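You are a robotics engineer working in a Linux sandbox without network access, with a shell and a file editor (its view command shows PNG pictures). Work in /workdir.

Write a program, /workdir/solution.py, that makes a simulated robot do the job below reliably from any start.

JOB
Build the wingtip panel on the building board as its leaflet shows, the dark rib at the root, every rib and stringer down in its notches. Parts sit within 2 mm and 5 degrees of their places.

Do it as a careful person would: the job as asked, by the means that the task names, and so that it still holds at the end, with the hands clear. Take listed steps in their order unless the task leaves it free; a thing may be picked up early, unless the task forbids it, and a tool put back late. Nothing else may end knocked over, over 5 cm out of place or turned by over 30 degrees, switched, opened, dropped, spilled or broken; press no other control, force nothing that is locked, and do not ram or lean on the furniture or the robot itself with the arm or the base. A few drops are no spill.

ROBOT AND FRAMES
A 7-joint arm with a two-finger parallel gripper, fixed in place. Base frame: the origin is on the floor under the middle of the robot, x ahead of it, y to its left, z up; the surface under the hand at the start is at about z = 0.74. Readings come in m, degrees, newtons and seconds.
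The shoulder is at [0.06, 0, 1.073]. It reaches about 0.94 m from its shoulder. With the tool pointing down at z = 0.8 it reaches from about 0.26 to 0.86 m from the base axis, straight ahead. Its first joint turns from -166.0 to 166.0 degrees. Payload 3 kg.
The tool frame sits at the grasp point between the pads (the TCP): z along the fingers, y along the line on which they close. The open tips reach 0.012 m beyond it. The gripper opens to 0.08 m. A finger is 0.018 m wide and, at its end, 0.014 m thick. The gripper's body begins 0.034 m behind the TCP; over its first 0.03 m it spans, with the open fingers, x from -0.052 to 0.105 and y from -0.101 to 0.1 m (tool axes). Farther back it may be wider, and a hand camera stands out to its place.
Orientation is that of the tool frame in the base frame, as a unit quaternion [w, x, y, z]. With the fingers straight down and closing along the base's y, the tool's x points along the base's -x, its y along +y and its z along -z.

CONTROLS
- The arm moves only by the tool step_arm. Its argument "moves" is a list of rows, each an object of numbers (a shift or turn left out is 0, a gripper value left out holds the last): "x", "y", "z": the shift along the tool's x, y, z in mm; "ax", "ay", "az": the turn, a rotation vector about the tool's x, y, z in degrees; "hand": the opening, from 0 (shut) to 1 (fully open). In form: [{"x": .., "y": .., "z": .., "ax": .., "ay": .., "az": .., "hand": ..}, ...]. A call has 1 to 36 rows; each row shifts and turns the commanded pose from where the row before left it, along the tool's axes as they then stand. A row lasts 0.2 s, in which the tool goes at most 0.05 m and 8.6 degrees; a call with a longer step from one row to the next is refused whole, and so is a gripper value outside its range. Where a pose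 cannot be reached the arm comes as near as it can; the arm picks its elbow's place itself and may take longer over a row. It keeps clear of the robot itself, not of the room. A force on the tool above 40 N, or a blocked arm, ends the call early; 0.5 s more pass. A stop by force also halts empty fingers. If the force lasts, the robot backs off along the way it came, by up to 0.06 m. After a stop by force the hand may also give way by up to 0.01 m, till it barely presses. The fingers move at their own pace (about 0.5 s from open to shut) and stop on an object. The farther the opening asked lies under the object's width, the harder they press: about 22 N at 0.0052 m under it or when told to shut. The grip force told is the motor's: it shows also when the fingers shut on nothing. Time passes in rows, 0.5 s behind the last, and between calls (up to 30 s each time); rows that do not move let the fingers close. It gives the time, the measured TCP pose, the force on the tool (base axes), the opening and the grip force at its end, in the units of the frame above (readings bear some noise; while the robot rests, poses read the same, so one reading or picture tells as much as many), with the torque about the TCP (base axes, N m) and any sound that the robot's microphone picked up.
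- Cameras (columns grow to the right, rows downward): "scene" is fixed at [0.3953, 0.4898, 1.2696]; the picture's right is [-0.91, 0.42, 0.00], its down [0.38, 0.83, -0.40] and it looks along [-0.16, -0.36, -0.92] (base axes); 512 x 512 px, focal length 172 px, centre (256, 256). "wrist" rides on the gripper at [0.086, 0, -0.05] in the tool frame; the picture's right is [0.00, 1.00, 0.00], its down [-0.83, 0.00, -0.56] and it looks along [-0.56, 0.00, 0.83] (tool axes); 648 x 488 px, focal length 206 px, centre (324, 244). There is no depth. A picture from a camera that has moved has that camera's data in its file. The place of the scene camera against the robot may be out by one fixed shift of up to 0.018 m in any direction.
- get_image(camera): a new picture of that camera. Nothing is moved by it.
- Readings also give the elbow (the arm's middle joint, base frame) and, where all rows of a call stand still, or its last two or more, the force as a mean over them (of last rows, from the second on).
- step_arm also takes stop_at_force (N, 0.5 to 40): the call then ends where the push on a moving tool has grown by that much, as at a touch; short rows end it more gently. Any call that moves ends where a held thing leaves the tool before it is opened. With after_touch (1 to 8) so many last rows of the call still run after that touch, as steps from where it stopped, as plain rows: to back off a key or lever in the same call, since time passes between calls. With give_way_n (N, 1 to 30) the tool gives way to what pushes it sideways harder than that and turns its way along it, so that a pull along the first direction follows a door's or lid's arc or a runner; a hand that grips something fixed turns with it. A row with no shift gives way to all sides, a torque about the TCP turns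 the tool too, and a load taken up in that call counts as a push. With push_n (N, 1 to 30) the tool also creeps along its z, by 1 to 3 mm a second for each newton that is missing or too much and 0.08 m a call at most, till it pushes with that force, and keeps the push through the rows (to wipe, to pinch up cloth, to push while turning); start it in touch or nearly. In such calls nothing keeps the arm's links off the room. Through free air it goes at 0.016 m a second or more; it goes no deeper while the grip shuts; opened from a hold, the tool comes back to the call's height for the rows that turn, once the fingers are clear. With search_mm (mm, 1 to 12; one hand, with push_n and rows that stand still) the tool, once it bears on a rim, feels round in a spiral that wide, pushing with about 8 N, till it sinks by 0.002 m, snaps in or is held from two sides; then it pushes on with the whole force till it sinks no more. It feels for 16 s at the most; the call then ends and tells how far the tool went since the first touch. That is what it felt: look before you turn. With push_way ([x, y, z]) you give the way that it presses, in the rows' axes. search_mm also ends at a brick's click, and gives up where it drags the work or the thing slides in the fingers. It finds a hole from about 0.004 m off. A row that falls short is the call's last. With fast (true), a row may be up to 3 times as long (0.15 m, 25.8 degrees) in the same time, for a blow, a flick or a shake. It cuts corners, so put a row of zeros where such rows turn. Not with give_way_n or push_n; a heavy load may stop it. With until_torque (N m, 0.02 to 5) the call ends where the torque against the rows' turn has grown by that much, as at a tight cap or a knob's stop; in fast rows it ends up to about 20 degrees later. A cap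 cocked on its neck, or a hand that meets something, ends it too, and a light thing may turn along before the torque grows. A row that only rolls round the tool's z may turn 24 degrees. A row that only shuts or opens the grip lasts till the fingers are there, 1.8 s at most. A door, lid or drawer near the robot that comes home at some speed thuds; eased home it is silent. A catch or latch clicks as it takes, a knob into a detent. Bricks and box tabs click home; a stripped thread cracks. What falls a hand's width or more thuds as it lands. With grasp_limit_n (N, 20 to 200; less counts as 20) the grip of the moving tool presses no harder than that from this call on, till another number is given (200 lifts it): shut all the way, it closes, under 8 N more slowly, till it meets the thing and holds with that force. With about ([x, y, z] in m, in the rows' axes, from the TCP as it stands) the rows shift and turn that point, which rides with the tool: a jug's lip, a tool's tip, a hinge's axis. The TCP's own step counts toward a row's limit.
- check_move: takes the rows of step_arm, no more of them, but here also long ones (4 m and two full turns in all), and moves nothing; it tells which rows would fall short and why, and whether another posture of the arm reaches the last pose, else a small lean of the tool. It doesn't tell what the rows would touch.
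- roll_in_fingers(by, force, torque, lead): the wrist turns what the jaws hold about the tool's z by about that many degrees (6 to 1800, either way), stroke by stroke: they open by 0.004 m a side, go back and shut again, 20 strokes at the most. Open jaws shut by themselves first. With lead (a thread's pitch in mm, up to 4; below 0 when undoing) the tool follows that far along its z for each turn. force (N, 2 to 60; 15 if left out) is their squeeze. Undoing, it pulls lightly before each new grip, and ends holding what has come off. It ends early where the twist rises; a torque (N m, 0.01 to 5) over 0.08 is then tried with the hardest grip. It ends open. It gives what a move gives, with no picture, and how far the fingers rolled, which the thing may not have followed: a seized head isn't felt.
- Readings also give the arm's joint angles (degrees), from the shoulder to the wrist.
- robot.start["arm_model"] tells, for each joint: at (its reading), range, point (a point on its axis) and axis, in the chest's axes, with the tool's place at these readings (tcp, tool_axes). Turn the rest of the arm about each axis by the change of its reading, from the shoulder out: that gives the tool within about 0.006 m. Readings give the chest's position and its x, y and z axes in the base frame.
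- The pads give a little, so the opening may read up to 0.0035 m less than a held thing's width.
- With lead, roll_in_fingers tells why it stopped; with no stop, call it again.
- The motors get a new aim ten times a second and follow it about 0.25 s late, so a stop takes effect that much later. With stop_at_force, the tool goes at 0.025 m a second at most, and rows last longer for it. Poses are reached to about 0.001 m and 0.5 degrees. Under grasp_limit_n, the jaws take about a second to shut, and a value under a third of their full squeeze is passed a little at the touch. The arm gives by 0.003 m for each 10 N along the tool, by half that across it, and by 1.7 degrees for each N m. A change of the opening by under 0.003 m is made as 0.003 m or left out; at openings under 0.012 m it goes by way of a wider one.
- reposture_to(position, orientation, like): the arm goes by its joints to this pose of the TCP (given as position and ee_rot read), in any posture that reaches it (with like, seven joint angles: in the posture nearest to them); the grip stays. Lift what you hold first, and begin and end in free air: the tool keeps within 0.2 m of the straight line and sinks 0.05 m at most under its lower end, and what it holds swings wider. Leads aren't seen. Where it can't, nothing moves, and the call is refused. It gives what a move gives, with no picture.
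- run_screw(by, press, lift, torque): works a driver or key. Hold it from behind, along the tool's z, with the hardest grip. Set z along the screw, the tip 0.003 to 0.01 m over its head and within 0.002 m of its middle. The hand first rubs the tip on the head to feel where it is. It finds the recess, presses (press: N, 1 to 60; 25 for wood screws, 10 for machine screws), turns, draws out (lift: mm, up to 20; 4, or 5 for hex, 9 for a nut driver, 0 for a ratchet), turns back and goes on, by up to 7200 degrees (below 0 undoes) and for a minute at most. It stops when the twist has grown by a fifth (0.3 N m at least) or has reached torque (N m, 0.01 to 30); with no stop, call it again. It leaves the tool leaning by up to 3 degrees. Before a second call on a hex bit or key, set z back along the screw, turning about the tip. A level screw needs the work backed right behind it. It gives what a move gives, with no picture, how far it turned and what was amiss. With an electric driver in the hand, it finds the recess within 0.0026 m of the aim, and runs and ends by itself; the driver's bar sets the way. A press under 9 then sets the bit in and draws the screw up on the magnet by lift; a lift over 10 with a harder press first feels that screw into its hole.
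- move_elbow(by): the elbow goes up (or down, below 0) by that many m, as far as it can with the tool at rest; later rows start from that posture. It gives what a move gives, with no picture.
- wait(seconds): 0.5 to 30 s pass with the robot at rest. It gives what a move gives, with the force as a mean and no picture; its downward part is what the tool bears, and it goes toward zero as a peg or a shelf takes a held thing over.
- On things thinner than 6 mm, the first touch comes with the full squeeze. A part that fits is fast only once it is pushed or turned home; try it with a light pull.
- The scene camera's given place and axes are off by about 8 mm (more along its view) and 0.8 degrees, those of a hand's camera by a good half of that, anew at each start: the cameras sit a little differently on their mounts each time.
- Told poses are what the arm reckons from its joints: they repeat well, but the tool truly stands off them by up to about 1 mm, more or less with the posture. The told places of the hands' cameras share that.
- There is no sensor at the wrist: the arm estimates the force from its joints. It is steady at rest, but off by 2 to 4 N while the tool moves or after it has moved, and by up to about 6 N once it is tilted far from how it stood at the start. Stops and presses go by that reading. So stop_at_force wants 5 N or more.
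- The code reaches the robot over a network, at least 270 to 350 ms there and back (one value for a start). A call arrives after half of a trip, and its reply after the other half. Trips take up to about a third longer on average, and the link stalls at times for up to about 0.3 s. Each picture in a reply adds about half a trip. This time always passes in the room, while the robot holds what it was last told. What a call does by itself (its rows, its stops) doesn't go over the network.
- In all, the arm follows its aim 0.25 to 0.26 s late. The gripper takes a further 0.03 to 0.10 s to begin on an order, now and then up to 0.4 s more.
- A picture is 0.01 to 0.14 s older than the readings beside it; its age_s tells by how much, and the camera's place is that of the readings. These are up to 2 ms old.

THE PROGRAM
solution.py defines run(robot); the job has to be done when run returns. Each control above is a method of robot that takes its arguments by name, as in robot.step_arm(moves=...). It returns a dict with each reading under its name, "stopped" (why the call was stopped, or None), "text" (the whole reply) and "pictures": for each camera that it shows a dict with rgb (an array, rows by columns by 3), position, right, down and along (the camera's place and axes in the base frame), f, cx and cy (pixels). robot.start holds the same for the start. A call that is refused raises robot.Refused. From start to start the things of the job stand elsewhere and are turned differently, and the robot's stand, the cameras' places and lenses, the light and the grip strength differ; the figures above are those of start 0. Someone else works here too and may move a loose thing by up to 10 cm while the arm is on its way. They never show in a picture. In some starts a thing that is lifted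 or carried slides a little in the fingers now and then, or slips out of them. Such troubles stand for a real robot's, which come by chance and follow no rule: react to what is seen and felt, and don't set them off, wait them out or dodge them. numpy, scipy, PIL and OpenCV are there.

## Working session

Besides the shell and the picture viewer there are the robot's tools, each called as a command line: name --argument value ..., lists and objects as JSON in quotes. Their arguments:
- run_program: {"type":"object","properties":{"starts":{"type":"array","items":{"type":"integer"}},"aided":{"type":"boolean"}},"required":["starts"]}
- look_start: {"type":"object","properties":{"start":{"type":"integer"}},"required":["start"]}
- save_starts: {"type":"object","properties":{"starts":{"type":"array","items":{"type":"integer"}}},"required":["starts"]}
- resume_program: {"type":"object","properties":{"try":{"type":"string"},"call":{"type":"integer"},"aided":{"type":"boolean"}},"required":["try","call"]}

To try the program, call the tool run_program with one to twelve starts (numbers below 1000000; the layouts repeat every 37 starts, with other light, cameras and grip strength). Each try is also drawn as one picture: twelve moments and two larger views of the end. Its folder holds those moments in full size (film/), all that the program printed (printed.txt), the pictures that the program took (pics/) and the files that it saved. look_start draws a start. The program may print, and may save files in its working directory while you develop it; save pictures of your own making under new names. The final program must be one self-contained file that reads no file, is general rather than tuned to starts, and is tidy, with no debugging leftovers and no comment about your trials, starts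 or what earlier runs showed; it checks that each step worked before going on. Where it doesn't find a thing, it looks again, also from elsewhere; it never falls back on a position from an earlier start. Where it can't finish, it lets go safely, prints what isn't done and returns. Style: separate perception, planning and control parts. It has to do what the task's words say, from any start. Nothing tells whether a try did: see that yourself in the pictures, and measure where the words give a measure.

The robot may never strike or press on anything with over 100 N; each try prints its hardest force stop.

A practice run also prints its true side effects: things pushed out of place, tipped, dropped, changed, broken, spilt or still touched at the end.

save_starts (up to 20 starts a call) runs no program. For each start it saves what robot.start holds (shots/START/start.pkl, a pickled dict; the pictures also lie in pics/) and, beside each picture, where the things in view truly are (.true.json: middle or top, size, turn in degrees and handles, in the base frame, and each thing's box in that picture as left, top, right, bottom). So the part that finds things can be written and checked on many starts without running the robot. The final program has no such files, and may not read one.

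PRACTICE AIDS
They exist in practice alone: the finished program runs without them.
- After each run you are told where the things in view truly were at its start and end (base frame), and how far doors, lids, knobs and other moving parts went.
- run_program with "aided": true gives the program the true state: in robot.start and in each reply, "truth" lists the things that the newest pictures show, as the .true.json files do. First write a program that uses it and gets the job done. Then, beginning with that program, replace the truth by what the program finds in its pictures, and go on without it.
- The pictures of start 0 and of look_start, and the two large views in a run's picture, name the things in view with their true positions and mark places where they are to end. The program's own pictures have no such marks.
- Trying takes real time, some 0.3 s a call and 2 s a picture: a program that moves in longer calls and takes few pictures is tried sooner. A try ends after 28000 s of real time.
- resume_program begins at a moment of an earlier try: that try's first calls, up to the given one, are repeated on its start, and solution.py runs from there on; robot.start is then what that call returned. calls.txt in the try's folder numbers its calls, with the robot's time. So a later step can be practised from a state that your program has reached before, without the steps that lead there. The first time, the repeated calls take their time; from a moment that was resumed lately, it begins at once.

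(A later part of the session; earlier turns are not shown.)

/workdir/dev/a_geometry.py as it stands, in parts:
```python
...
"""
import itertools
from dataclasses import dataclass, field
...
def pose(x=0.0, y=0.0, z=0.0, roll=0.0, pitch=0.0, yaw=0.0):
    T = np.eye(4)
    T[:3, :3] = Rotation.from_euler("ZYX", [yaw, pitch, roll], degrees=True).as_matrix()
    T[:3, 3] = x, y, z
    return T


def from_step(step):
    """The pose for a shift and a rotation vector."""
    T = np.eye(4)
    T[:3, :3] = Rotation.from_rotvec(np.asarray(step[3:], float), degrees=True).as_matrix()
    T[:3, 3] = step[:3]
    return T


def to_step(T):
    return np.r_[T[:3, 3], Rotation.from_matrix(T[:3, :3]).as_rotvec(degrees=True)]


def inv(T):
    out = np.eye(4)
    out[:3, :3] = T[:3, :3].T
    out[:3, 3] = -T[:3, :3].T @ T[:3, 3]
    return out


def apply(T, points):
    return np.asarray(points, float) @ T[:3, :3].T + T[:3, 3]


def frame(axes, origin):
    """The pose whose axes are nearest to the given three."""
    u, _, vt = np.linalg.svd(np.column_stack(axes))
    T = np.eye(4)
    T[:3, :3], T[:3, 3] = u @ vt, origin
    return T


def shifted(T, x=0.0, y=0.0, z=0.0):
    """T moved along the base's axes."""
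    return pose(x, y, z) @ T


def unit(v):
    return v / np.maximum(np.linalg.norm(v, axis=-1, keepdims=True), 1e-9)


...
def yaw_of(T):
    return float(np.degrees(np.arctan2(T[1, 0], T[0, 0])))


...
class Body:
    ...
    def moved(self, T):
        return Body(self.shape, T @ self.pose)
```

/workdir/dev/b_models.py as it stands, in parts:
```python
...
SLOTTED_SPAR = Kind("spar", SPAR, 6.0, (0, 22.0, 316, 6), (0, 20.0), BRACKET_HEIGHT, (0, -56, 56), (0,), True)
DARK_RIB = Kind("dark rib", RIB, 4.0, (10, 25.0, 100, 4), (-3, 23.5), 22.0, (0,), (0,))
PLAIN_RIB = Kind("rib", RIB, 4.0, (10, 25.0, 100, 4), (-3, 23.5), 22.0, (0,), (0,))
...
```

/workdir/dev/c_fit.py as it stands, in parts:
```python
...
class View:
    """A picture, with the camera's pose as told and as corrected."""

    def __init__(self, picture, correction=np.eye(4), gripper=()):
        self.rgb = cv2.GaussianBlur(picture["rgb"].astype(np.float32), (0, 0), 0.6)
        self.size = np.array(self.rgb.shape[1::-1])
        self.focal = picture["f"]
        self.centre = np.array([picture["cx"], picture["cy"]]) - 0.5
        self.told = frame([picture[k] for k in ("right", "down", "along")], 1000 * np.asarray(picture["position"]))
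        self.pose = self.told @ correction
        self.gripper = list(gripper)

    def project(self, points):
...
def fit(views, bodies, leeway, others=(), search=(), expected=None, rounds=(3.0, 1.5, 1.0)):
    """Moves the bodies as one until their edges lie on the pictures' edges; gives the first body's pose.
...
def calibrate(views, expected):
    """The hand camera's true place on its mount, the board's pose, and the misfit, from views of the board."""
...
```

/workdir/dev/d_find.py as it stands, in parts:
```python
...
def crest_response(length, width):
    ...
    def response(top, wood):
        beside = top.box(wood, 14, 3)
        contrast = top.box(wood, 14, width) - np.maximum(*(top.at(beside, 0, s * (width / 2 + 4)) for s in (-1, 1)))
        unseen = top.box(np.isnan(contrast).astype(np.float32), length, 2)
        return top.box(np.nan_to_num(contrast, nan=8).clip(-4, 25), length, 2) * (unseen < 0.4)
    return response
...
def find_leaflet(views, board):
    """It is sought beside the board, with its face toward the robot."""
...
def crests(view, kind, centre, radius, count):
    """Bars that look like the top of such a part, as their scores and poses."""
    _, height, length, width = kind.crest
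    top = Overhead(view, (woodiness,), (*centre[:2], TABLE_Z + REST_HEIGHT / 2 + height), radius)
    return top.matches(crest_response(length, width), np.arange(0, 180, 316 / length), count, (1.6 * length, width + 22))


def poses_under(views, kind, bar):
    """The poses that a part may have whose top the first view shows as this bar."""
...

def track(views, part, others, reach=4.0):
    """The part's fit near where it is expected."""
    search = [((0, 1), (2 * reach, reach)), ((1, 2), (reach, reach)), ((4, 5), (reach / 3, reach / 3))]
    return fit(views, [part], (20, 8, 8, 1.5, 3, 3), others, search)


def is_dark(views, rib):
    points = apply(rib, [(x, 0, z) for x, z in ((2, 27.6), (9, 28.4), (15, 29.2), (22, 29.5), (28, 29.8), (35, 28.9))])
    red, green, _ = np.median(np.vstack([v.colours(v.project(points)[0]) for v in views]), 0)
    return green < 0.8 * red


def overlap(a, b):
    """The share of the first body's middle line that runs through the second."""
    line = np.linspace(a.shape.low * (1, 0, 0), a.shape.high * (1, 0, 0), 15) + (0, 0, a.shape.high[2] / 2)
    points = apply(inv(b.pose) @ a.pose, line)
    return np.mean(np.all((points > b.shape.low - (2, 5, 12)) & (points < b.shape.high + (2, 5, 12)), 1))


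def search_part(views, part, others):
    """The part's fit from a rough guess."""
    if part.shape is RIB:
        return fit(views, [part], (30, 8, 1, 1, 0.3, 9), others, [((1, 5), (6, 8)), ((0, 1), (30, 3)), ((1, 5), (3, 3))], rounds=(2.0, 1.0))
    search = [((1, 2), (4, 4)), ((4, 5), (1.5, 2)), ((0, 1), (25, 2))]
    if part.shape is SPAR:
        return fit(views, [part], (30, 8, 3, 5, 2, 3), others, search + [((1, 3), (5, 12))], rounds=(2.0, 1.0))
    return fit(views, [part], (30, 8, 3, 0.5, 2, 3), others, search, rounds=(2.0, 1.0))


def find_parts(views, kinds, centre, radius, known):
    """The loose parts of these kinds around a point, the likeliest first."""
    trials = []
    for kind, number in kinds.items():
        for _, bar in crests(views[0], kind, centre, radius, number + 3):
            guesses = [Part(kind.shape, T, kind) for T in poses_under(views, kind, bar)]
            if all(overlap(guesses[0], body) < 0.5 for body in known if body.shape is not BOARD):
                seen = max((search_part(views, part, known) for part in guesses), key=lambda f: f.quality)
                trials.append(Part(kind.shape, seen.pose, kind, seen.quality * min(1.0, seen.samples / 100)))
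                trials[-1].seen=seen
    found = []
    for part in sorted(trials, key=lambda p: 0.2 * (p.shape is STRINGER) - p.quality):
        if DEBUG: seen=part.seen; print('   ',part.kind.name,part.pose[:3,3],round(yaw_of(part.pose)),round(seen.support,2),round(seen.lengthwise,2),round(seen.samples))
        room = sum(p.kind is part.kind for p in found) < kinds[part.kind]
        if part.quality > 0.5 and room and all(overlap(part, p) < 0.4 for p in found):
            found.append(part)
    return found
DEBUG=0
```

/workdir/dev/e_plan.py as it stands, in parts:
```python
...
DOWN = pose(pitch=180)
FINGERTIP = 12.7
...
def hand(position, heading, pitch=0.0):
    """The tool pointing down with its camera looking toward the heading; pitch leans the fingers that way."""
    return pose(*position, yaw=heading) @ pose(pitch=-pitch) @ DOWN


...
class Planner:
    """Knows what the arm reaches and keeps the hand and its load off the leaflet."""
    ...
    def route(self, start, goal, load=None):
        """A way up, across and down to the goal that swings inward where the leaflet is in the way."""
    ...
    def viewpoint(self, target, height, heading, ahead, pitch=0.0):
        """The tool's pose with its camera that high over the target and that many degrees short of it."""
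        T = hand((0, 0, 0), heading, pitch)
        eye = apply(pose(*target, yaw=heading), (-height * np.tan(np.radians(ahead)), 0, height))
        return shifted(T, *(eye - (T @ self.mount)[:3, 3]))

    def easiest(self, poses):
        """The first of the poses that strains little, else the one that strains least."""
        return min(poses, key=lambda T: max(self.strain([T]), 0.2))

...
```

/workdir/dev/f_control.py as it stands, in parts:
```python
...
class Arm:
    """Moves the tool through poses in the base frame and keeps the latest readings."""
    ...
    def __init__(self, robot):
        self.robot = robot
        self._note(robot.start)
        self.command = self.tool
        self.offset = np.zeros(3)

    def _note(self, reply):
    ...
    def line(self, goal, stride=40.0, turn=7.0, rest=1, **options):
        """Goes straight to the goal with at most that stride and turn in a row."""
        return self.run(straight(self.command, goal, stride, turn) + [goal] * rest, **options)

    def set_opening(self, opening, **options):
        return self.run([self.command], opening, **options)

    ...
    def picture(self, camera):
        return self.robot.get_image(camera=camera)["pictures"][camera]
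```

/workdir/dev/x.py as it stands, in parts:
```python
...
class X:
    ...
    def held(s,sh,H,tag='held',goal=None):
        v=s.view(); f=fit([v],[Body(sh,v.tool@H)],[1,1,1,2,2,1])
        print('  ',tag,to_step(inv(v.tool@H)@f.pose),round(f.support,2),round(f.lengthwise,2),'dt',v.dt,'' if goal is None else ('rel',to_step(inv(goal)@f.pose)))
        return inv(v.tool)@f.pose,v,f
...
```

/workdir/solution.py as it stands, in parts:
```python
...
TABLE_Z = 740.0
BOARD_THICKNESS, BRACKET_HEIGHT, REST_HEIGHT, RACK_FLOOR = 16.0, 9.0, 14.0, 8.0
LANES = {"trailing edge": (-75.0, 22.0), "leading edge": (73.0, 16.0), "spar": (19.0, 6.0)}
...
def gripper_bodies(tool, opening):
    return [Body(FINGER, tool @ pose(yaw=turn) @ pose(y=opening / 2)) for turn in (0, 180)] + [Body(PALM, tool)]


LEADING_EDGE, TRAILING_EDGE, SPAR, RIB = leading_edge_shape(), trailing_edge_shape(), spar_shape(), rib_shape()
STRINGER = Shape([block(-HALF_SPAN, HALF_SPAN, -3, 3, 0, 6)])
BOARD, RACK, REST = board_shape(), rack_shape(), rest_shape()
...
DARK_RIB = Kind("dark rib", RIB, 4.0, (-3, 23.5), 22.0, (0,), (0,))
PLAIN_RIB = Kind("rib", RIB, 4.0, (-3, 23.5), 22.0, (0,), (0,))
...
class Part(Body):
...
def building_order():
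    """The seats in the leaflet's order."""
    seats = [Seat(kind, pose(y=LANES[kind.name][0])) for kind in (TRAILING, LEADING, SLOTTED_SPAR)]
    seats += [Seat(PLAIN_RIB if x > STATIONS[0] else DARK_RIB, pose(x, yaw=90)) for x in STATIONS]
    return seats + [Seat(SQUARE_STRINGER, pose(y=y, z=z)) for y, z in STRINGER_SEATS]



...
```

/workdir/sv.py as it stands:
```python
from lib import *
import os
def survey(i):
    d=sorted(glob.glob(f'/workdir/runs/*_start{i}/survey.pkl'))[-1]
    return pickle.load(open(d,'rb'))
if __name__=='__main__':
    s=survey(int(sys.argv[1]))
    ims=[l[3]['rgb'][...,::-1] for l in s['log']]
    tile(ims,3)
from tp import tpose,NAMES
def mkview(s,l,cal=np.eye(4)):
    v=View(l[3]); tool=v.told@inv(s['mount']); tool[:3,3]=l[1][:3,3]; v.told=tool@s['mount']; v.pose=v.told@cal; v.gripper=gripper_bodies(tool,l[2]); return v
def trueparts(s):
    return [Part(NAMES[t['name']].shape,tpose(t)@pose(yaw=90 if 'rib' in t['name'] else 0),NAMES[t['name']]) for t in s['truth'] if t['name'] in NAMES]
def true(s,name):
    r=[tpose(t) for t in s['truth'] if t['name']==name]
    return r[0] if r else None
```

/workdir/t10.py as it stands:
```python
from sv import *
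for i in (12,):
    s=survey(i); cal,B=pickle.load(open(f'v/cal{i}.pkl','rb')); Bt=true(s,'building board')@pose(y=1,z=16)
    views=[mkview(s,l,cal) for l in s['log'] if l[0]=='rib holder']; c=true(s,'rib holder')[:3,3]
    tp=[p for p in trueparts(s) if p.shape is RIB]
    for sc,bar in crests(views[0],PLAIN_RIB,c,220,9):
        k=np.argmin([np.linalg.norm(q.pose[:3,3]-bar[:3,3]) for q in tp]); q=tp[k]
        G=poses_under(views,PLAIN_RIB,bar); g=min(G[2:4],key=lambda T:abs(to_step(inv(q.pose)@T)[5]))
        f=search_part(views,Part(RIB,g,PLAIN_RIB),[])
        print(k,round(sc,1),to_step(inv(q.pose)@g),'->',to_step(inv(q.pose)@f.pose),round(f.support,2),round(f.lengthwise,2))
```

```bash
cd /workdir && sed -i 's/(10, 25.0, 100, 4)/(0, 22.0, 143, 5)/' dev/b_models.py && sed -i 's/np.nan_to_num(contrast, nan=8).clip(-4, 25)/np.nan_to_num(contrast, nan=8).clip(-4, 30)/' dev/d_find.py && python3 t10.py && python3 t9.py | cut -c1-330 | grep -v -e leaf -e trai
```

```text
4 29.9 [-4.09 -1.04  0.    0.    0.   -0.38] -> [-0.17 -0.51  0.77 -0.06  0.01 -0.25] 0.87 0.7
5 29.9 [-3.36 -0.94  0.    0.    0.   -0.38] -> [ 0.59 -0.61  0.6  -0.34 -0.01 -0.28] 0.86 0.74
3 26.7 [-8.73 -1.63  0.    0.    0.    1.83] -> [-0.18 -0.75  0.68 -0.04 -0.   -0.28] 0.82 0.74
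1 19.6 [-19.2   -2.81   0.     0.     0.     4.03] -> [ 0.45 -0.9   0.5  -0.13  0.01 -0.22] 0.84 0.78
2 19.3 [-36.99  -4.12   0.     0.     0.     8.45] -> [-6.43 -1.34  0.24  0.32  0.04  0.11] 0.58 0.34
0 15.9 [-8.69 -1.58  0.    0.    0.    1.83] -> [ 0.31 -0.6   0.53  0.36  0.03 -0.19] 0.86 0.57
5 7.4 [-118.87   -0.16    0.      0.      0.     -0.38] -> [-88.86  -0.4    0.08   0.03  -0.01   0.03] 0.32 0.2
2 6.4 [79.6  -2.9   0.    0.    0.   -7.01] -> [ 65.91   4.7    0.01  -0.04   0.   -12.66] 0.18 0.18
5 6.3 [ -58.17 -132.46    0.      0.      0.     88.01] -> [ -52.74 -129.67   -0.24    0.23    0.27   87.56] 0.37 0.19
   1.4s n5 | rib 0.85 | rib 0.76 | rib 0.74 | dark 0.73 | rib 0.56 BAD rib [-1.4 -4.4  6.8  0.8  0.1  0. ]
   1.3s n3 | rib 0.83 | rib 0.83 | dark 0.79
   1.4s n6 | rib 0.85 | rib 0.85 | rib 0.84 | rib 0.84 | rib 0.80 | dark 0.79
   1.3s n6 | rib 0.84 | rib 0.83 | dark 0.83 | rib 0.81 | rib 0.80 | rib 0.55 BAD rib [ 0.4 -4.   6.7  0.9  0.   0.5]
   1.4s n4 | rib 0.84 | dark 0.79 | rib 0.77 | rib 0.77
   1.3s n5 | rib 0.83 | dark 0.81 | rib 0.75 | rib 0.71 | rib 0.52
   1.4s n6 | rib 0.85 | rib 0.83 | rib 0.82 | rib 0.80 | rib 0.79 | dark 0.78
   1.4s n6 | rib 0.83 | rib 0.80 | rib 0.79 | dark 0.77 | rib 0.75 | rib 0.61 BAD rib [-2.3 -3.8  5.5  0.   0.1 -0.2]
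   1.5s n6 | rib 0.89 | rib 0.83 | rib 0.82 | rib 0.79 | dark 0.73 | rib 0.69 BAD rib [-2.6  4.3 -7.  -0.9 -0.   0.1]
   1.4s n4 | rib 0.86 | rib 0.86 | dark 0.81 | rib 0.81
   1.4s n6 | rib 0.79 | dark 0.79 | rib 0.77 | rib 0.75 | rib 0.74 | rib 0.55 BAD rib [ 1.1  3.9 -6.7  0.3 -0.   0.5]
   1.3s n6 | rib 0.85 | rib 0.81 | rib 0.81 | dark 0.77 | rib 0.66 BAD rib [-0.1 -2.3  5.2  0.2  0.1 -0.6] | rib 0.56 BAD rib [ 0.1  4.  -5.9 -0.7  0.   0.7]
   1.3s n5 | rib 0.81 | rib 0.80 | rib 0.79 | rib 0.78 | dark 0.72
```

```bash
cd /workdir && sed -i 's/\[((1, 5), (6, 8)), ((0, 1), (30, 3)), ((1, 5), (3, 3))\]/[((1, 5), (6, 8)), ((0, 1), (45, 4)), ((1, 5), (4, 6)), ((0, 1), (20, 3)), ((1, 5), (2, 2))]/' dev/d_find.py && python3 t9.py | cut -c1-330 | grep -v -e leaf -e trai; cat dev/e2.py
```

```text
   1.7s n6 | rib 0.84 | rib 0.76 | rib 0.74 | dark 0.73 | rib 0.57 BAD rib [-0.4 -4.4  6.8  0.7  0.1 -0.3] | rib 0.56 BAD rib [-1.5  3.5 -7.1 -0.4 -0.   0.4]
   1.7s n4 | rib 0.83 | rib 0.83 | rib 0.82 | dark 0.79
   1.8s n6 | rib 0.86 | rib 0.84 | rib 0.83 | rib 0.83 | rib 0.81 | dark 0.81
   1.8s n6 | rib 0.84 | dark 0.83 | rib 0.83 | rib 0.80 | rib 0.80 | rib 0.64 BAD rib [ 1.5  3.3 -5.1 -0.5  0.   0.9]
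   1.9s n5 | rib 0.84 | rib 0.78 | dark 0.77 | rib 0.77 | rib 0.59 BAD rib [-0.9  3.8 -7.3 -0.8 -0.  -0.2]
   1.7s n5 | rib 0.85 | rib 0.83 | dark 0.81 | rib 0.75 | rib 0.71
   1.9s n6 | rib 0.85 | rib 0.83 | rib 0.82 | rib 0.79 | rib 0.79 | dark 0.78
   1.8s n6 | rib 0.83 | rib 0.81 | rib 0.78 | rib 0.78 | dark 0.76 | rib 0.75
   1.9s n6 | rib 0.89 | rib 0.83 | rib 0.83 | rib 0.79 | dark 0.75 | rib 0.68 BAD rib [-2.2  4.3 -7.1 -0.9 -0.  -0. ]
   2.0s n6 | rib 0.86 | rib 0.86 | rib 0.85 | dark 0.82 | rib 0.81 | rib 0.69 BAD rib [-0.1  2.8 -4.6 -0.2 -0.   0.9]
   1.8s n6 | dark 0.80 | rib 0.80 | rib 0.77 | rib 0.75 | rib 0.74 | rib 0.60 BAD rib [-0.   3.9 -6.7  0.4  0.   0.6]
   1.8s n6 | rib 0.86 | rib 0.84 | rib 0.81 | rib 0.81 | dark 0.76 | rib 0.69 BAD rib [ 0.6 -2.   4.7  0.4  0.1 -0.7]
   1.7s n6 | rib 0.81 | rib 0.79 | rib 0.79 | rib 0.78 | rib 0.77 | dark 0.75
def run(robot):
    s=X(robot); a=s.arm; s.calib()
    P=s.true('trailing edge strip')[0]; sh=TRAILING_EDGE
    hd=s.heading(P[:3,3],yaw_of(P))
    s.go(s.lookpose(P[:3,3],170,hd,0,25),rest=2,opening=40); v1=s.view()
    s.go(hand(P[:3,3]+[0,0,50],hd),rest=2); v2=s.view()
    f=fit([v1,v2],[Body(sh,P)],[5,5,1,.5,.5,2],search=[((1,5),(4,2)),((0,),(4,))]); print('part',to_step(inv(P)@f.pose),f.support); P=f.pose
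    G=hand(apply(P,(0,0,12)),s.heading(P[:3,3],yaw_of(P)))
    s.go(shifted(G,z=25)); s.go(G,stride=8); s.view()
    a.set_opening(0); s.log('shut'); print(a.reply['text']); v=s.view()
    f=fit([v],[Body(sh,P)],[1,1,1,2,1,1]); print('held',to_step(inv(P)@f.pose),f.support,to_step(inv(v.tool)@f.pose))
    H=inv(v.tool)@f.pose
    s.go(shifted(G,z=45),stride=15); v=s.view()
    f=fit([v],[Body(sh,v.tool@H)],[1,1,1,2,1,1]); print('held',to_step(inv(v.tool@H)@f.pose),f.support,f.lengthwise); H=inv(v.tool)@f.pose
    goal=s.B@pose(y=-75)
    s.go(shifted(goal,z=45)@inv(H)); s.go(shifted(goal,z=13)@inv(H),stride=10)
    def aim():
        nonlocal H,goal
        H,v,f=s.held(sh,H)
        b=fit([v],[Body(BOARD,s.B)],[1,1,1,.2,.2,.3],others=[Body(sh,f.pose)]); goal=b.pose@pose(y=-75)
        print('   board',to_step(inv(s.B)@b.pose),'rel',to_step(inv(goal)@f.pose))
    aim()
    for mode in ('search','dither'):
      for dx,dy,dyaw in ((0,0,0),(0,0.9,0),(-0.9,0,0),(0.7,-0.7,0.2),(0,0,0.4),(-1,1,-0.2)):
        T=shifted(goal@pose(dx,dy,yaw=dyaw),z=12)@inv(H); s.settle(T,tol=(.3,.3,.12),tries=4); aim()
        print('TRY',mode,dx,dy,dyaw)
        if mode=='search':
            r=a.run([T],push_n=8,search_mm=2); s.log('search',r=r); print([l for l in a.reply['text'].split('\n') if l.split(':')[0] not in ('clock','position','ee_rot','contact_force','ft_torque','grip_width','gripper_force','joint angles','elbow','chest position','chest axes')])
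            a.command=a.tool
        else: print(s.dither(T,12))
        H,v,f=s.held(sh,H,goal=goal)
        s.go(shifted(a.command,z=T[2,3]-a.command[2,3]),stride=4); aim()
    T=shifted(goal,z=12)@inv(H); s.settle(T,tol=(.3,.3,.12),tries=4); s.dither(T,12)
    C=a.command
    for k in (1,2,3,4):
        s.go(C@pose(x=k)); aim()
    s.go(C)
    a.set_opening(32); s.log('open'); s.go(shifted(T,z=60)); v=s.view()
    f=fit([v],[Body(sh,goal)],[1,1,1,2,1,1]); print('placed',to_step(inv(goal)@f.pose),f.support)
```

```bash
cd /workdir && python3 - <<'E'
s=open('dev/c_fit.py').read()
s=s.replace('''    """A picture, with the camera's pose as told and as corrected."""

    def __init__(self, picture, correction=np.eye(4), gripper=()):''','''    """A picture, with the camera's pose as told and as corrected."""

    def __init__(self, picture):''').replace('''        self.pose = self.told @ correction
        self.gripper = list(gripper)
''','''        self.pose, self.tool, self.gripper = self.told, None, []
''')
open('dev/c_fit.py','w').write(s)
s=open('dev/d_find.py').read()
a=s.index('def track'); b=s.index('def is_dark')
s=s[:a]+s[b:]
s=s.replace('''        if DEBUG: seen=part.seen; print('   ',part.kind.name,part.pose[:3,3],round(yaw_of(part.pose)),round(seen.support,2),round(seen.lengthwise,2),round(seen.samples))
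''','').replace('DEBUG=0\n','').replace("                trials[-1].seen=seen\n",'')
a=s.index('def find_parts')
s=s[:a]+'''def find_parts(views, wanted, centre, radius, known):
    """Loose parts around a point, the likeliest first; wanted tells how many there may be of each kind."""
    trials = []
    for shape in dict.fromkeys(kind.shape for kind in wanted):
        kinds = [kind for kind in wanted if kind.shape is shape]
        for _, bar in crests(views[0], kinds[0], centre, radius, sum(wanted[kind] for kind in kinds) + 3):
            guesses = [Part(shape, T, kinds[0]) for T in poses_under(views, kinds[0], bar)]
            if all(overlap(guesses[0], body) < 0.5 for body in known if body.shape is not BOARD):
                seen = max((search_part(views, part, known) for part in guesses), key=lambda f: f.quality)
                kind = kinds[0] if shape is not RIB else DARK_RIB if is_dark(views, seen.pose) else PLAIN_RIB
                trials.append(Part(shape, seen.pose, kind, seen.quality * min(1.0, seen.samples / 100)))
    found = []
    for part in sorted(trials, key=lambda p: 0.2 * (p.shape is STRINGER) - p.quality):
        room = sum(p.kind is part.kind for p in found) < wanted.get(part.kind, 0)
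        if part.quality > 0.5 and room and all(overlap(part, p) < 0.4 for p in found):
            found.append(part)
    return found


class HandCamera:
    """Takes views whose place follows from the tool's."""

    def __init__(self, arm):
        self.arm = arm
        self.mount = inv(arm.tool) @ View(arm.reply["pictures"]["wrist"]).told
        self.correction = np.eye(4)

    def look(self):
        view = View(self.arm.picture("wrist"))
        view.tool = view.told @ inv(self.mount)
        view.tool[:3, 3] = self.arm.tool[:3, 3]
        view.told = view.tool @ self.mount
        view.pose = view.told @ self.correction
        view.gripper = gripper_bodies(view.tool, self.arm.opening)
        keep(view, self.arm)  #DBG
        return view


class Panel:
    """The board and what has been set on it, as last seen."""

    def __init__(self, board):
        self.pose = board
        self.seats = building_order()

    def parts(self):
        return [Part(s.kind.shape, self.pose @ s.filled, s.kind) for s in self.seats if s.filled is not None]

    def bodies(self):
        return [Body(BOARD, self.pose)] + self.parts()

    def follow(self, view, others=(), reach=3.0):
        """Takes the board's pose from a view; false if the view does not show it about there."""
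        board, *parts = self.bodies()
        level = pose(*self.pose[:2, 3], TABLE_Z + BOARD_THICKNESS, yaw=yaw_of(self.pose))
        for search in ([], [((0, 1), (reach, reach)), ((1, 5), (2, 1))]):
            seen = fit([view], [board], (3, 3, 0.7, 0.15, 0.15, 1), parts + list(others), search, level)
            if seen.support > 0.72 and seen.samples > 60:
                self.pose = seen.pose
                return True
        log('board lost', seen.support, seen.samples)  #DBG
        return False

    def refit(self, seat, views, leeway, others=(), search=()):
        """The fit of a seat's part in views that are placed by this board's pose."""
        part = Body(seat.kind.shape, self.pose @ seat.filled)
        rest = [Body(s.kind.shape, self.pose @ s.filled) for s in self.seats if s.filled is not None and s is not seat]
        return fit(views, [part], leeway, [Body(BOARD, self.pose)] + rest + list(others), search)
'''
open('dev/d_find.py','w').write(s)

s=open('dev/e_plan.py').read()
s+='''

def target(seat, seats):
    """Where the part goes in the board's frame, so that it meets the notches of the parts as they stand."""
    x, y = seat.place[:2, 3]
    if seat.kind.shape is RIB:
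        tail, nose, middle = (apply(s.filled, (x, dy, z)) for s, (dy, z) in zip(seats, ((7, 10), (-4.5, 18), (0, 17))))
        slope = (nose[0] - tail[0]) / (nose[1] - tail[1])
        on_chord = tail[0] + slope * (middle[1] - tail[1])
        return pose((on_chord + middle[0]) / 2, middle[1], yaw=90 - np.degrees(slope)) @ pose(-LANES["spar"][0])
    if seat.kind.shape is STRINGER:
        notches = np.array([apply(s.filled, (y, 0, seat.place[2, 3])) for s in seats if s.kind.shape is RIB])
        slope, middle = np.polyfit(notches[:, 0], notches[:, 1], 1)
        return pose(0, middle, seat.place[2, 3], yaw=np.degrees(slope))
    return seat.place


def misplacement(shape, actual, wanted):
    """How far the part's foot is off at its worse end: along, across and in height."""
    ends = np.array([shape.low * (1, 0, 0), shape.high * (1, 0, 0)])
    return np.abs(apply(inv(wanted) @ actual, ends) - ends).max(0)
'''
open('dev/e_plan.py','w').write(s)

s=open('dev/f_control.py').read()
s=s.replace('''        self._note(robot.start)
        self.command = self.tool
        self.offset = np.zeros(3)
''','''        self._note(robot.start)
        axes = np.asarray(robot.start["arm_model"]["tool_axes"]) @ np.asarray(robot.start["chest axes"])
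        self.command = self.tool = frame(list(axes), self.tool[:3, 3])
''')
open('dev/f_control.py','w').write(s)
E
cat > dev/g_job.py <<'E'
# ======================================================================================
# The job
# ======================================================================================


class Setback(Exception):
    """A step did not work; the part is tried again from a fresh look."""


class Builder:
    APPROACH = 45.0
    NUDGES = [(0, 0), (0, 0), (0.4, 0), (-0.4, 0), (0, 0.4), (0, -0.4), (0.5, 0.5), (-0.5, -0.5), (0.5, -0.5), (-0.5, 0.5)]

    def __init__(self, robot):
        self.arm = Arm(robot)
        self.camera = HandCamera(self.arm)
        self.planner = Planner(robot.start, self.arm.tool, self.camera.mount)
        self.random = np.random.default_rng(0)
        self.panel = None
        self.loose = []
        self.held = None

    # ---- moving and looking

    def travel(self, goal, opening=None):
        stopped = self.arm.run(self.planner.route(self.arm.command, goal, self.held) + [goal], opening)
        if stopped:
            raise Setback(f"stopped on the way: {stopped}")
        self.arm.command = self.arm.command @ from_step(0.4 * to_step(inv(self.arm.command) @ self.arm.tool))

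    def look_from(self, tool):
        self.travel(tool, Arm.FULL_OPENING)
        return self.camera.look()

    def overview(self, bearing):
        place = self.planner.shoulder * (1, 1, 0) + apply(pose(yaw=bearing), (330, 0, TABLE_Z + 350))
        return self.look_from(hand(place, bearing, 12))

    # ---- finding the board and the parts

    def find_board(self):
        planner = self.planner
        hint = find_board(View(self.arm.picture("scene")), (250, 250), 800)
        first = planner.bearing((hint.pose if hint and hint.support > 0.5 else self.arm.tool)[:3, 3])
        for bearing in (first + turn for turn in (0, -50, 50, -100, 100) if abs(first + turn) < 150):
            overview = self.overview(bearing)
            seen = find_board(overview, apply(pose(yaw=bearing), (600, 0, 0)), 500)
            if seen is None or seen.support < 0.5:
                continue
            board = pose(*seen.pose[:2, 3], TABLE_Z + BOARD_THICKNESS, yaw=yaw_of(seen.pose))
            centre, heading = board[:3, 3], planner.bearing(board[:3, 3])
            views = [self.look_from(planner.viewpoint(centre, height, heading + turn, ahead))
                     for turn, height, ahead in ((-75, 200, 20), (0, 230, 15), (75, 200, 20), (150, 200, 20))]
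            correction, board, error = calibrate(views, board)
            log('calibration', to_step(correction), error, board[:3, 3], yaw_of(board))  #DBG
            if error < 1.0:
                self.camera.correction, self.panel = correction, Panel(board)
                overview.pose = overview.told @ correction
                leaflet = find_leaflet([overview, views[1]], Body(BOARD, board))
                planner.leaflet = leaflet.pose if leaflet and leaflet.support > 0.6 else None
                log('leaflet', leaflet.support, to_step(inv(board) @ leaflet.pose))  #DBG
                return
        raise Setback("the building board is not to be seen")

    def scan(self, centre):
        """Looks at the surroundings of a point from two sides and notes the loose parts there."""
        planner, bearing = self.planner, self.planner.bearing(centre)
        centre = np.array([*centre[:2], TABLE_Z + REST_HEIGHT])
        views = [self.look_from(planner.easiest([planner.viewpoint(centre, height, bearing + turn, ahead)
                                                 for ahead in aheads for turn in turns]))
                 for height, aheads, turns in ((260, (22, 30), (0, 30, -30)), (220, (20, 30), (70, -70)))]
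        wanted = Counter(s.kind for s in self.panel.seats if s.filled is None)
        found = find_parts(views, wanted, centre, 330, self.panel.bodies())
        for p in found: log('  found', p.kind.name, p.pose[:3, 3], yaw_of(p.pose), to_step(pose(yaw=-yaw_of(p.pose)) @ p.pose)[3:5], p.quality)  #DBG
        self.loose = found + [p for p in self.loose if np.linalg.norm(p.pose[:3, 3] - centre) > 150
                              and all(overlap(p, q) < 0.4 for q in found)]

    def places_to_look(self, kind):
        yield from [p.pose[:3, 3] for p in self.loose if p.kind is kind][:1]
        centre = self.panel.pose[:3, 3]
        bearing = self.planner.bearing(centre)
        bars = crests(self.overview(bearing), kind, centre, 600, 8)
        known = self.panel.parts() + [p for p in self.loose if p.quality > 0.7]
        yield from [bar[:3, 3] for _, bar in bars if all(np.linalg.norm((bar - p.pose)[:2, 3]) > 40 for p in known)][:3]

    def locate(self, kind):
        places = self.places_to_look(kind)
        while True:
            parts = [p for p in self.loose if p.kind is kind and p.quality > 0.62]
            if parts:
                return max(parts, key=lambda p: p.quality)
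            place = next(places, None)
            if place is None:
                raise Setback(f"no {kind.name} is to be seen")
            self.scan(place)

    # ---- taking a part

    def take(self, seat):
        """Takes a part for the seat; gives how it is to be turned from the seat's own pose."""
        part, arm = self.locate(seat.kind), self.arm
        others = [p for p in self.loose if p is not part] + self.panel.bodies()
        cost, pick, turned = self.planner.grip(part, self.panel.pose @ seat.place, others)
        grip = inv(part.pose) @ pick
        log('grip', cost, to_step(grip @ DOWN), to_step(turned))  #DBG
        self.loose.remove(part)
        self.travel(shifted(pick, z=self.APPROACH), part.kind.opening)
        view = self.camera.look()
        seen = fit([view], [part], (0.7, 2, 0.7, 0.5, 0.3, 1), others, [((1, 5), (3, 1))])
        log('  near', to_step(inv(part.pose) @ seen.pose), seen.support, seen.lengthwise, seen.samples)  #DBG
        if seen.support < 0.65:
            self.loose.append(Part(part.shape, part.pose, part.kind))
            raise Setback(f"the {part.kind.name} is no longer where it was seen")
        pick = seen.pose @ grip
        pick = shifted(pick, z=max(0.0, TABLE_Z + FINGERTIP + 1.2 - pick[2, 3]))
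        arm.line(shifted(pick, z=25), rest=0)
        stopped = arm.line(pick, stride=4, stop_at_force=8)
        log('  down', stopped, to_step(inv(pick) @ arm.tool), arm.force)  #DBG
        arm.set_opening(0)
        log('  shut', arm.opening, arm.force)  #DBG
        if abs(arm.opening - part.kind.width + 1) > 2.5:
            arm.set_opening(part.kind.opening)
            self.loose.append(Part(part.shape, part.pose, part.kind))
            raise Setback(f"the fingers did not close on the {part.kind.name}")
        self.held = Part(part.shape, inv(arm.tool) @ seen.pose, part.kind)
        step = to_step(inv(pose(yaw=round(yaw_of(self.held.pose @ DOWN) / 180) * 180) @ DOWN) @ self.held.pose)
        self.held.pose[1, 3] = 0
        self.see_hold(self.camera.look(), (0.7, 1, 0.3, 0.5, 0.2, 1))
        arm.line(shifted(arm.command, z=25), stride=8, rest=0)
        return turned

    def see_hold(self, view, leeway=(1, 0.5, 0.7, 0.3, 1, 0.7)):
        """Updates the part's pose in the hand from a view and gives it in the base frame."""
        seen = fit([view], [self.held.moved(view.tool)], leeway)
        log('  hold', to_step(inv(view.tool @ self.held.pose) @ seen.pose), seen.support, seen.lengthwise, self.arm.opening)  #DBG
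        self.held.pose = inv(view.tool) @ seen.pose
        return Body(self.held.shape, seen.pose)

    # ---- setting it down

    def sight(self, seat):
        """The held part's pose in the board's frame, from one picture of both."""
        view = self.camera.look()
        part = self.see_hold(view)
        if not self.panel.follow(view, [part]):
            raise Setback("the board is no longer where it was seen")
        for other in self.panel.seats:
            if other.filled is not None and (other.kind.shape is RIB) != (seat.kind.shape is RIB) and seat.kind.shape in (RIB, STRINGER):
                seen = self.panel.refit(other, [view], (0.2, 0.2, 0.1, 0.3, 0.03, 0.1), [part])
                if seen.support > 0.6:
                    other.filled = inv(self.panel.pose) @ seen.pose
        log('  filled', *[to_step(inv(s.place) @ s.filled)[[0, 1, 2, 5]] for s in self.panel.seats[:3] if s.filled is not None])  #DBG
        return inv(self.panel.pose) @ part.pose

    def align(self, seat, offset):
        """Brings the held part to its target with this offset.  The arm comes to rest a little off its aim, and
        differently each time, so small errors are mended by stepping aside and back."""
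        arm, shape = self.arm, self.held.shape
        for attempt in range(16):
            actual = self.sight(seat)
            wanted = target(seat, self.panel.seats) @ offset
            error = to_step(inv(wanted) @ actual)
            along, across, height = misplacement(shape, actual, wanted)
            log('  align', attempt, error, along, across)  #DBG
            allowed = 0.2 + 0.015 * attempt
            if (along < allowed or shape is STRINGER and along < 0.6) and across < allowed and height < 2:
                return actual
            gain = 1.0 if max(along, across) > 1.2 else max(0.35, 1 / (attempt + 1))
            keep_yaw = abs(np.radians(error[5])) * shape.high[0] < 0.55 * allowed
            error *= [gain, gain, gain, gain * (abs(error[3]) > 0.5), gain * (abs(error[4]) > 0.4), gain * (not keep_yaw)]
            goal = arm.command @ self.held.pose @ inv(from_step(error)) @ inv(self.held.pose)
            aside = pose(*1.8 * unit(self.random.normal(size=2)), yaw=0 if keep_yaw else self.random.uniform(-1.2, 1.2))
            if arm.run([goal @ aside, goal, goal]):
                raise Setback("stopped over the seat")
        return actual

    def set_down(self, seat, turned):
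        arm, kind = self.arm, seat.kind
        hover = kind.entry + 3.0
        for height in (hover + 12,):
            self.travel(self.panel.pose @ shifted(target(seat, self.panel.seats), z=height) @ turned @ inv(self.held.pose))
        for along, across in self.NUDGES:
            actual = self.align(seat, pose(along, across, hover) @ turned)
            top = arm.command
            depth = min(actual[2, 3] - seat.place[2, 3] + 1.0, (inv(self.panel.pose) @ arm.tool)[2, 3] - FINGERTIP - 1.5)
            start = arm.tool[2, 3]
            stopped = arm.line(shifted(top, z=-depth), stride=2, stop_at_force=7)
            log('DOWN', (along, across), stopped, depth, start - arm.tool[2, 3], arm.force, arm.torque)  #DBG
            actual = self.sight(seat)
            error = to_step(inv(seat.place @ turned) @ actual)
            log('  sits', error)  #DBG
            if misplacement(kind.shape, actual, seat.place @ turned)[2] < (4.5 if kind.shape is not RIB else 3):
                arm.set_opening(max(12.0, kind.width + 8))
                self.held = None
                seat.filled = target(seat, self.panel.seats)
                arm.line(shifted(arm.command, z=40), stride=10, rest=0)
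                return
            arm.line(top, stride=4)
        raise Setback(f"the {kind.name} does not go into its seat")

    def inspect(self, seat):
        """Measures the parts on the board from two places beside the seat."""
        panel, planner = self.panel, self.planner
        heading, views = yaw_of(self.arm.command @ DOWN), []
        for side in (-55, 55):
            middle = apply(pose(*(panel.pose @ seat.place)[:3, 3], yaw=heading), (0, side, 0))
            view = self.look_from(planner.easiest([planner.viewpoint(middle, height, heading, 28) for height in (170, 200)]))
            if not panel.follow(view):
                raise Setback("the board is no longer where it was seen")
            views.append((view, inv(panel.pose) @ view.pose))
        for view, place in views:
            view.pose = panel.pose @ place
        for other in panel.seats:
            if other.filled is not None:
                seen = panel.refit(other, [v for v, _ in views], (1, 1, 1, 1, 0.5, 0.5))
                log('INSPECT', other, to_step(inv(other.place) @ inv(panel.pose) @ seen.pose), seen.support, seen.lengthwise)  #DBG
                other.filled = inv(panel.pose) @ seen.pose

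    def build(self):
        self.find_board()
        for seat in self.panel.seats:
            for attempt in range(3):
                try:
                    log('=====', seat)  #DBG
                    self.set_down(seat, self.take(seat))
                    self.inspect(seat)
                    break
                except Setback as setback:
                    print(setback)
                    log('SETBACK', setback)  #DBG
                    if self.held:
                        return
            else:
                return


def run(robot):
    Builder(robot).build()
E
sed -i 's/^import itertools$/import itertools\nfrom collections import Counter/' dev/a_geometry.py
cat > dev/dbg.py <<'E'
import pickle,time
np.set_printoptions(suppress=True,linewidth=200,precision=2)
_LOG=open('log.txt','w',buffering=1); _N=[0]; _KEPT=open('views.pkl','wb')
def log(*a):
    print(f'[{_N[0]}]',*[f'{x:.2f}' if isinstance(x,(float,np.floating)) else x for x in a],file=_LOG)
def keep(view,arm):
    pickle.dump((_N[0]-1,view.tool,view.pose,view.told,arm.opening,arm.reply['clock']),_KEPT); _KEPT.flush()
class _Counting:
    def __init__(s,r): s._r=r; s.start=r.start; s.Refused=r.Refused
    def __getattr__(s,n):
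        f=getattr(s._r,n)
        def g(**k):
            _N[0]+=1; r=f(**k)
            if r.get('stopped'): log('   stop:',r['stopped'])
            for l in r['text'].split('\n'):
                if 'sound' in l.lower() or 'heard' in l.lower(): log('   ',l)
            return r
        return g
_run=run
def run(robot):
    t=time.time()
    try: _run(_Counting(robot))
    except Exception:
        import traceback; log(traceback.format_exc()); print('CRASH',traceback.format_exc()[-300:])
    log('END',time.time()-t)
E
cat >> lib.py <<'E'
def log(*a): print(*a)
E
python3 build.py dbg.py && python3 -m py_compile solution.py
```

```text
(no output)
```

run_program --starts '[3]'

```text
start 3: the program ran to its end; ended at 235 s after 139 calls; force stops 0; side effects: wp rib0 is still touched; picture: runs/014_start3/film.png
truly, at the start (base frame, m): building board middle [0.433, 0.484, 0.752], turned -44.0 degrees; leading edge strip middle [0.612, 0.272, 0.763], turned 67.0 degrees; trailing edge strip middle [0.654, 0.254, 0.759], turned 67.0 degrees; slotted spar middle [0.753, 0.213, 0.765], turned 67.0 degrees; dark root rib middle [0.256, 0.743, 0.763], turned -35.0 degrees; wing rib middle [0.2, 0.781, 0.763], turned -35.0 degrees; wing rib middle [0.172, 0.801, 0.763], turned -35.0 degrees; wing rib middle [0.228, 0.762, 0.763], turned -35.0 degrees; wing rib middle [0.284, 0.724, 0.763], turned -35.0 degrees; wing rib middle [0.312, 0.704, 0.763], turned -35.0 degrees; square stringer middle [0.691, 0.239, 0.757], turned 67.0 degrees; square stringer middle [0.721, 0.226, 0.757], turned 67.0 degrees; rib holder middle [0.242, 0.753, 0.747], turned -35.0 degrees
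truly, at the end (base frame, m): building board middle [0.433, 0.484, 0.752], turned -44.0 degrees; leading edge strip middle [0.484, 0.537, 0.765], turned -44.0 degrees; trailing edge strip middle [0.381, 0.43, 0.761], turned -44.0 degrees; slotted spar middle [0.447, 0.498, 0.767], turned 136.0 degrees; dark root rib middle [0.333, 0.582, 0.808], turned -44.0 degrees; wing rib middle [0.2, 0.781, 0.763], turned -35.0 degrees; wing rib middle [0.172, 0.801, 0.763], turned -35.0 degrees; wing rib middle [0.228, 0.762, 0.763], turned -35.0 degrees; wing rib middle [0.284, 0.724, 0.763], turned -35.0 degrees; wing rib middle [0.312, 0.704, 0.763], turned -35.0 degrees; square stringer middle [0.691, 0.239, 0.757], turned 67.0 degrees; square stringer middle [0.721, 0.226, 0.757], turned 67.0 degrees; rib holder middle [0.242, 0.753, 0.747], turned -35.0 degrees; leaflet middle [0.583, 0.725, 0.873], turned -46.0 degrees
the board is no longer where it was seen
```

```bash
cd /workdir && grep -v -e filled runs/014_start3/log.txt | cut -c1-170
```

```text
[11] calibration [-3.64 -2.19 -1.76  0.74  0.13  0.33] 0.29 [433.54 484.54 756.  ] -43.93
[11] leaflet 0.86 [-67.92 183.89 -15.94  -0.2    0.03  -1.81]
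[11] ===== trailing edge at x 0, y -75 mm
[17]   found trailing edge [653.93 254.51 754.92] 67.49 [-0.69  0.07] 0.87
[17]   found spar [753.37 213.21 754.58] 67.43 [-0.56  0.11] 0.86
[17]   found leading edge [612.59 272.03 755.23] 67.51 [ 0.21 -0.09] 0.83
[17]   found rib [766.19 -15.21 747.95] -45.33 [ 0.18 -0.01] 0.75
[17]   found stringer [721.2  227.28 754.99] 67.41 [-0.14  0.17] 0.81
[17]   found stringer [690.81 239.83 755.01] 67.46 [-0.09  0.07] 0.77
[17] grip 0.47 [ 0.  0. 12. -0. -0. -0.] [0. 0. 0. 0. 0. 0.]
[19]   near [-0.07  0.1  -0.7  -0.01 -0.05  0.04] 0.96 0.93 247.40
[21]   down None [ 0.07  0.06  0.11 -0.1   0.1  -0.13] [-0.2  1.4  0.1]
[22]   shut 20.80 [-0.3  1.3  0.1]
[23]   hold [ 0.03  0.    0.1   0.05 -0.05 -0.02] 0.97 0.91 20.80
[26]   hold [ 0.11 -0.02 -0.22  0.07 -0.17  0.04] 0.92 0.79 20.80
[26]   align 0 [ 0.32  0.   11.58 -0.07 -0.26  0.24] 0.33 0.67
[28]   hold [-0.01  0.01  0.02  0.06  0.02  0.01] 0.93 0.77 20.80
[28]   align 1 [ 0.07 -0.22 -0.04 -0.04 -0.3  -0.08] 0.07 0.44
[30]   hold [-0.04  0.01  0.03  0.07  0.01  0.02] 0.94 0.78 20.80
[30]   align 2 [-0.27  0.35 -0.27  0.06 -0.27 -0.14] 0.27 0.73
[32]   hold [0.01 0.01 0.   0.07 0.02 0.01] 0.93 0.78 20.80
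[32]   align 3 [-0.25  0.4  -0.26  0.13 -0.25 -0.12] 0.25 0.74
[34]   hold [-0.01 -0.01  0.    0.06 -0.01 -0.  ] 0.92 0.79 20.80
[34]   align 4 [ 0.06 -0.33  0.22  0.22 -0.25 -0.04] 0.07 0.43
[36]   hold [ 0.01 -0.   -0.01  0.06  0.02  0.01] 0.93 0.73 20.80
[36]   align 5 [ 0.18 -0.18  0.28  0.29 -0.23 -0.04] 0.19 0.28
[38]   hold [-0.    0.01  0.    0.06  0.03  0.01] 0.93 0.75 20.80
[38]   align 6 [-0.14 -0.14  0.15  0.33 -0.2  -0.03] 0.14 0.21
[39] DOWN (0, 0) None 9.92 10.40 [ 1.5  0.7 -0.3] [0.03 0.12 0.21]
[40]   hold [-0.03  0.01  0.03  0.05 -0.02  0.01] 0.94 0.80 20.80
[40]   sits [ 0.32 -0.28  1.95  0.39 -0.22 -0.  ]
[46] INSPECT trailing edge at x 0, y -75 mm [ 0.2  -0.28 -0.24  0.33 -0.02  0.  ] 0.86 0.84
[46] ===== leading edge at x 0, y 73 mm
[46] grip 0.30 [ 0.   0.  13.5 -0.  -0.   0. ] [0. 0. 0. 0. 0. 0.]
[48]   near [-0.33  0.45 -1.14  0.13  0.06  0.01] 0.97 0.94 245.62
[50]   down None [ 0.27 -0.31  0.68 -0.07  0.03 -0.05] [0.  1.  1.8]
[51]   shut 15.00 [0.3 0.9 2.1]
[52]   hold [-0.07  0.27 -0.18 -0.42 -0.11  0.09] 0.96 0.88 15.00
[55]   hold [ 0.02 -0.05 -0.02  0.01  0.01  0.01] 0.91 0.86 15.00
[55]   align 0 [ 0.12 -0.41 11.03  0.13  0.05  0.19] 0.13 0.94
[57]   hold [-0.04  0.05  0.   -0.    0.06  0.05] 0.93 0.88 14.70
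[57]   align 1 [ 0.19  0.46  0.6   0.1   0.08 -0.15] 0.19 0.87
[59]   hold [ 0.01 -0.02 -0.01 -0.02 -0.01 -0.  ] 0.94 0.88 14.70
[59]   align 2 [-0.23  0.28 -0.49  0.09  0.07  0.19] 0.23 0.81
[61]   hold [-0.03  0.    0.01 -0.02  0.03  0.01] 0.93 0.86 14.70
[61]   align 3 [ 0.05  0.42 -0.26  0.09  0.1  -0.29] 0.05 1.23
[63]   hold [ 0.02 -0.   -0.02 -0.04 -0.03 -0.01] 0.94 0.88 14.70
[63]   align 4 [-0.44 -1.09  0.87  0.1   0.08  0.15] 0.44 1.50
[65]   hold [ 0.01  0.   -0.01 -0.01 -0.    0.  ] 0.94 0.89 15.00
[65]   align 5 [ 0.23  0.31 -0.49  0.04  0.1   0.11] 0.23 0.62
[67]   hold [ 0.01 -0.01 -0.01 -0.03 -0.01 -0.  ] 0.94 0.89 15.00
[67]   align 6 [ 0.46  0.17 -0.77  0.02  0.09  0.08] 0.46 0.39
[69]   hold [-0.02  0.    0.03 -0.04  0.02  0.  ] 0.94 0.87 15.00
[69]   align 7 [-0.06  1.02  0.05 -0.02  0.11  0.08] 0.06 1.23
[71]   hold [ 0.02 -0.02 -0.01 -0.04 -0.02 -0.01] 0.95 0.89 14.70
[71]   align 8 [ 0.42  0.1  -0.05 -0.05  0.09  0.07] 0.42 0.30
[73]   hold [-0.    0.   -0.   -0.03  0.    0.  ] 0.94 0.90 14.70
[73]   align 9 [ 0.11  0.01  0.04 -0.05  0.09 -0.29] 0.12 0.80
[75]   hold [-0.   -0.01 -0.01 -0.04  0.    0.  ] 0.94 0.90 14.70
[75]   align 10 [ 0.15 -0.34 -0.13 -0.13  0.07  0.05] 0.15 0.48
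[77]   hold [ 0.    0.    0.   -0.01 -0.    0.  ] 0.95 0.90 14.70
[77]   align 11 [ 0.27 -0.25 -0.31 -0.15  0.07  0.04] 0.27 0.37
[79]   hold [ 0.   -0.01  0.01 -0.03 -0.01 -0.  ] 0.94 0.89 14.70
[79]   align 12 [-0.01 -0.22  0.6  -0.17  0.06  0.05] 0.01 0.35
[80] DOWN (0, 0) None 11.64 12.20 [ 1.6  1.4 -0.2] [-0.04  0.23  0.05]
[81]   hold [-0.01  0.02 -0.03 -0.05  0.03  0.02] 0.94 0.90 14.70
[81]   sits [-0.13 -0.06  0.62 -0.22  0.07  0.02]
[87] INSPECT trailing edge at x 0, y -75 mm [ 0.29 -0.39 -0.54  0.02 -0.16  0.15] 0.85 0.81
[87] INSPECT leading edge at x 0, y 73 mm [ 0.01  0.02 -0.51  0.24 -0.06  0.02] 0.90 0.88
[87] ===== spar at x 0, y 19 mm
[87] grip 0.03 [ 0.  0. 20.  0. -0. -0.] [  0.   0.   0.   0.   0. 180.]
[89]   near [-0.81  0.69 -1.44  0.08  0.01  0.07] 0.95 0.80 318.77
[91]   down None [-0.3  -0.52  0.04 -0.2   0.06  0.34] [ 2.1 -1.   0.2]
[92]   shut 5.40 [ 2.1 -1.   0.4]
[93]   hold [ 0.61  0.04  0.43 -0.03  0.02 -0.11] 0.87 0.44 5.40
[96]   hold [-0.31 -0.07  0.68  0.    0.32  0.02] 0.92 0.78 5.40
[96]   align 0 [-0.65 -0.37 12.63 -0.05  0.18 -0.21] 0.65 0.94
[98]   hold [ 0.18 -0.04 -0.07  0.03 -0.36 -0.11] 0.92 0.87 5.40
[98]   align 1 [-0.31 -0.44 -0.22  0.05 -0.18  0.06] 0.31 0.59
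[100]   hold [ 0.12  0.03 -0.12  0.01 -0.14 -0.04] 0.94 0.85 5.40
[100]   align 2 [-0.26 -0.57 -0.53  0.1  -0.32  0.03] 0.27 0.66
[102]   hold [ 0.    0.01 -0.    0.03 -0.01 -0.01] 0.93 0.85 5.40
[102]   align 3 [-0.41 -0.55  0.37  0.13 -0.34  0.02] 0.42 0.61
[104]   hold [-0.13 -0.2   0.15 -0.41  0.15  0.03] 0.83 0.85 5.40
[104]   align 4 [-0.56 -0.26  0.33 -0.28 -0.19  0.03] 0.56 0.34
[106]   hold [ 0.02  0.06 -0.05 -0.02 -0.03  0.02] 0.92 0.86 5.40
[106]   align 5 [ 0.38  0.4   0.07 -0.38 -0.24  0.03] 0.38 0.48
[108]   hold [ 0.01 -0.05 -0.   -0.09 -0.01 -0.01] 0.88 0.85 5.40
[108]   align 6 [-0.09 -0.17  0.08 -0.41 -0.21  0.04] 0.09 0.29
[109]    stop: stopped in row 8: the force on the tool changed by as much as was asked; the commanded pose now lies on the row's line, as far along as the tool got
[109] DOWN (0, 0) stopped in row 8: the force on the tool changed by as much as was asked; the commanded pose now lies on the row's line, as far along as the tool got 13.
[110]   hold [ 0.14  0.25 -0.15  0.43 -0.11 -0.  ] 0.92 0.77 5.40
[110]   sits [-0.26 -0.39 -0.44  0.02 -0.06  0.01]
[116] INSPECT trailing edge at x 0, y -75 mm [ 0.32 -0.16 -0.27  0.34 -0.04 -0.05] 0.86 0.86
[116] INSPECT leading edge at x 0, y 73 mm [-0.09 -0.26 -0.11  0.39 -0.07  0.01] 0.92 0.85
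[116] INSPECT spar at x 0, y 19 mm [ 0.2  -0.53 -0.51 -1.06 -0.05  0.05] 0.87 0.77
[116] ===== dark rib at x -140, y 0 mm
[122]   found rib [312.04 704.31 748.84] 55.61 [-0.07 -0.06] 0.86
[122]   found rib [227.97 762.32 748.24] 55.61 [ 0.02 -0.01] 0.83
[122]   found rib [284.05 724.06 748.13] 55.60 [ 0.11 -0.04] 0.83
[122]   found rib [199.86 781.38 748.17] 55.62 [-0.03 -0.02] 0.78
[122]   found rib [171.81 800.73 748.11] 55.63 [0.15 0.04] 0.72
[126]   found stringer [720.89 226.62 754.7 ] 67.54 [-0.03 -0.05] 0.86
[126]   found stringer [690.37 239.19 755.  ] 67.53 [ 0.08 -0.09] 0.80
[126]   found rib [503.28 441.31 755.98] 136.07 [-0.02  0.01] 0.51
[130]   found rib [199.94 781.9  746.95] 55.48 [-0.09 -0.06] 0.83
[130]   found rib [171.59 801.11 746.97] 55.55 [ 0.28 -0.03] 0.80
[130]   found rib [228.13 762.53 747.08] 55.62 [-0.1  -0.03] 0.78
[130]   found rib [284.27 723.8  747.4 ] 55.57 [ 0.13 -0.01] 0.77
[130]   found rib [312.56 704.45 747.09] 55.55 [-0.03 -0.02] 0.74
[130]   found dark rib [256.3  743.21 746.86] 55.59 [-0.24 -0.01] 0.71
[130] grip 0.00 [ -3.   -0.   23.5   0.    0.  180. ] [0. 0. 0. 0. 0. 0.]
[132]   near [-0.25 -0.38  0.08  0.05 -0.02  0.02] 0.89 0.59 112.83
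[134]   down None [-0.01 -0.12  0.34 -0.06 -0.04  0.07] [ 0.4 -0.9  1.1]
[135]   shut 3.20 [ 1.3  0.5 -0.1]
[136]   hold [-0.24 -0.15  0.03  0.03 -0.   -0.01] 0.87 0.46 3.20
[139]   hold [-0.18  0.08 -0.06  0.01  0.69  0.03] 0.82 0.86 3.20
[139] board lost 0.71 1014.85
[139] SETBACK the board is no longer where it was seen
[139] END 115.46
```

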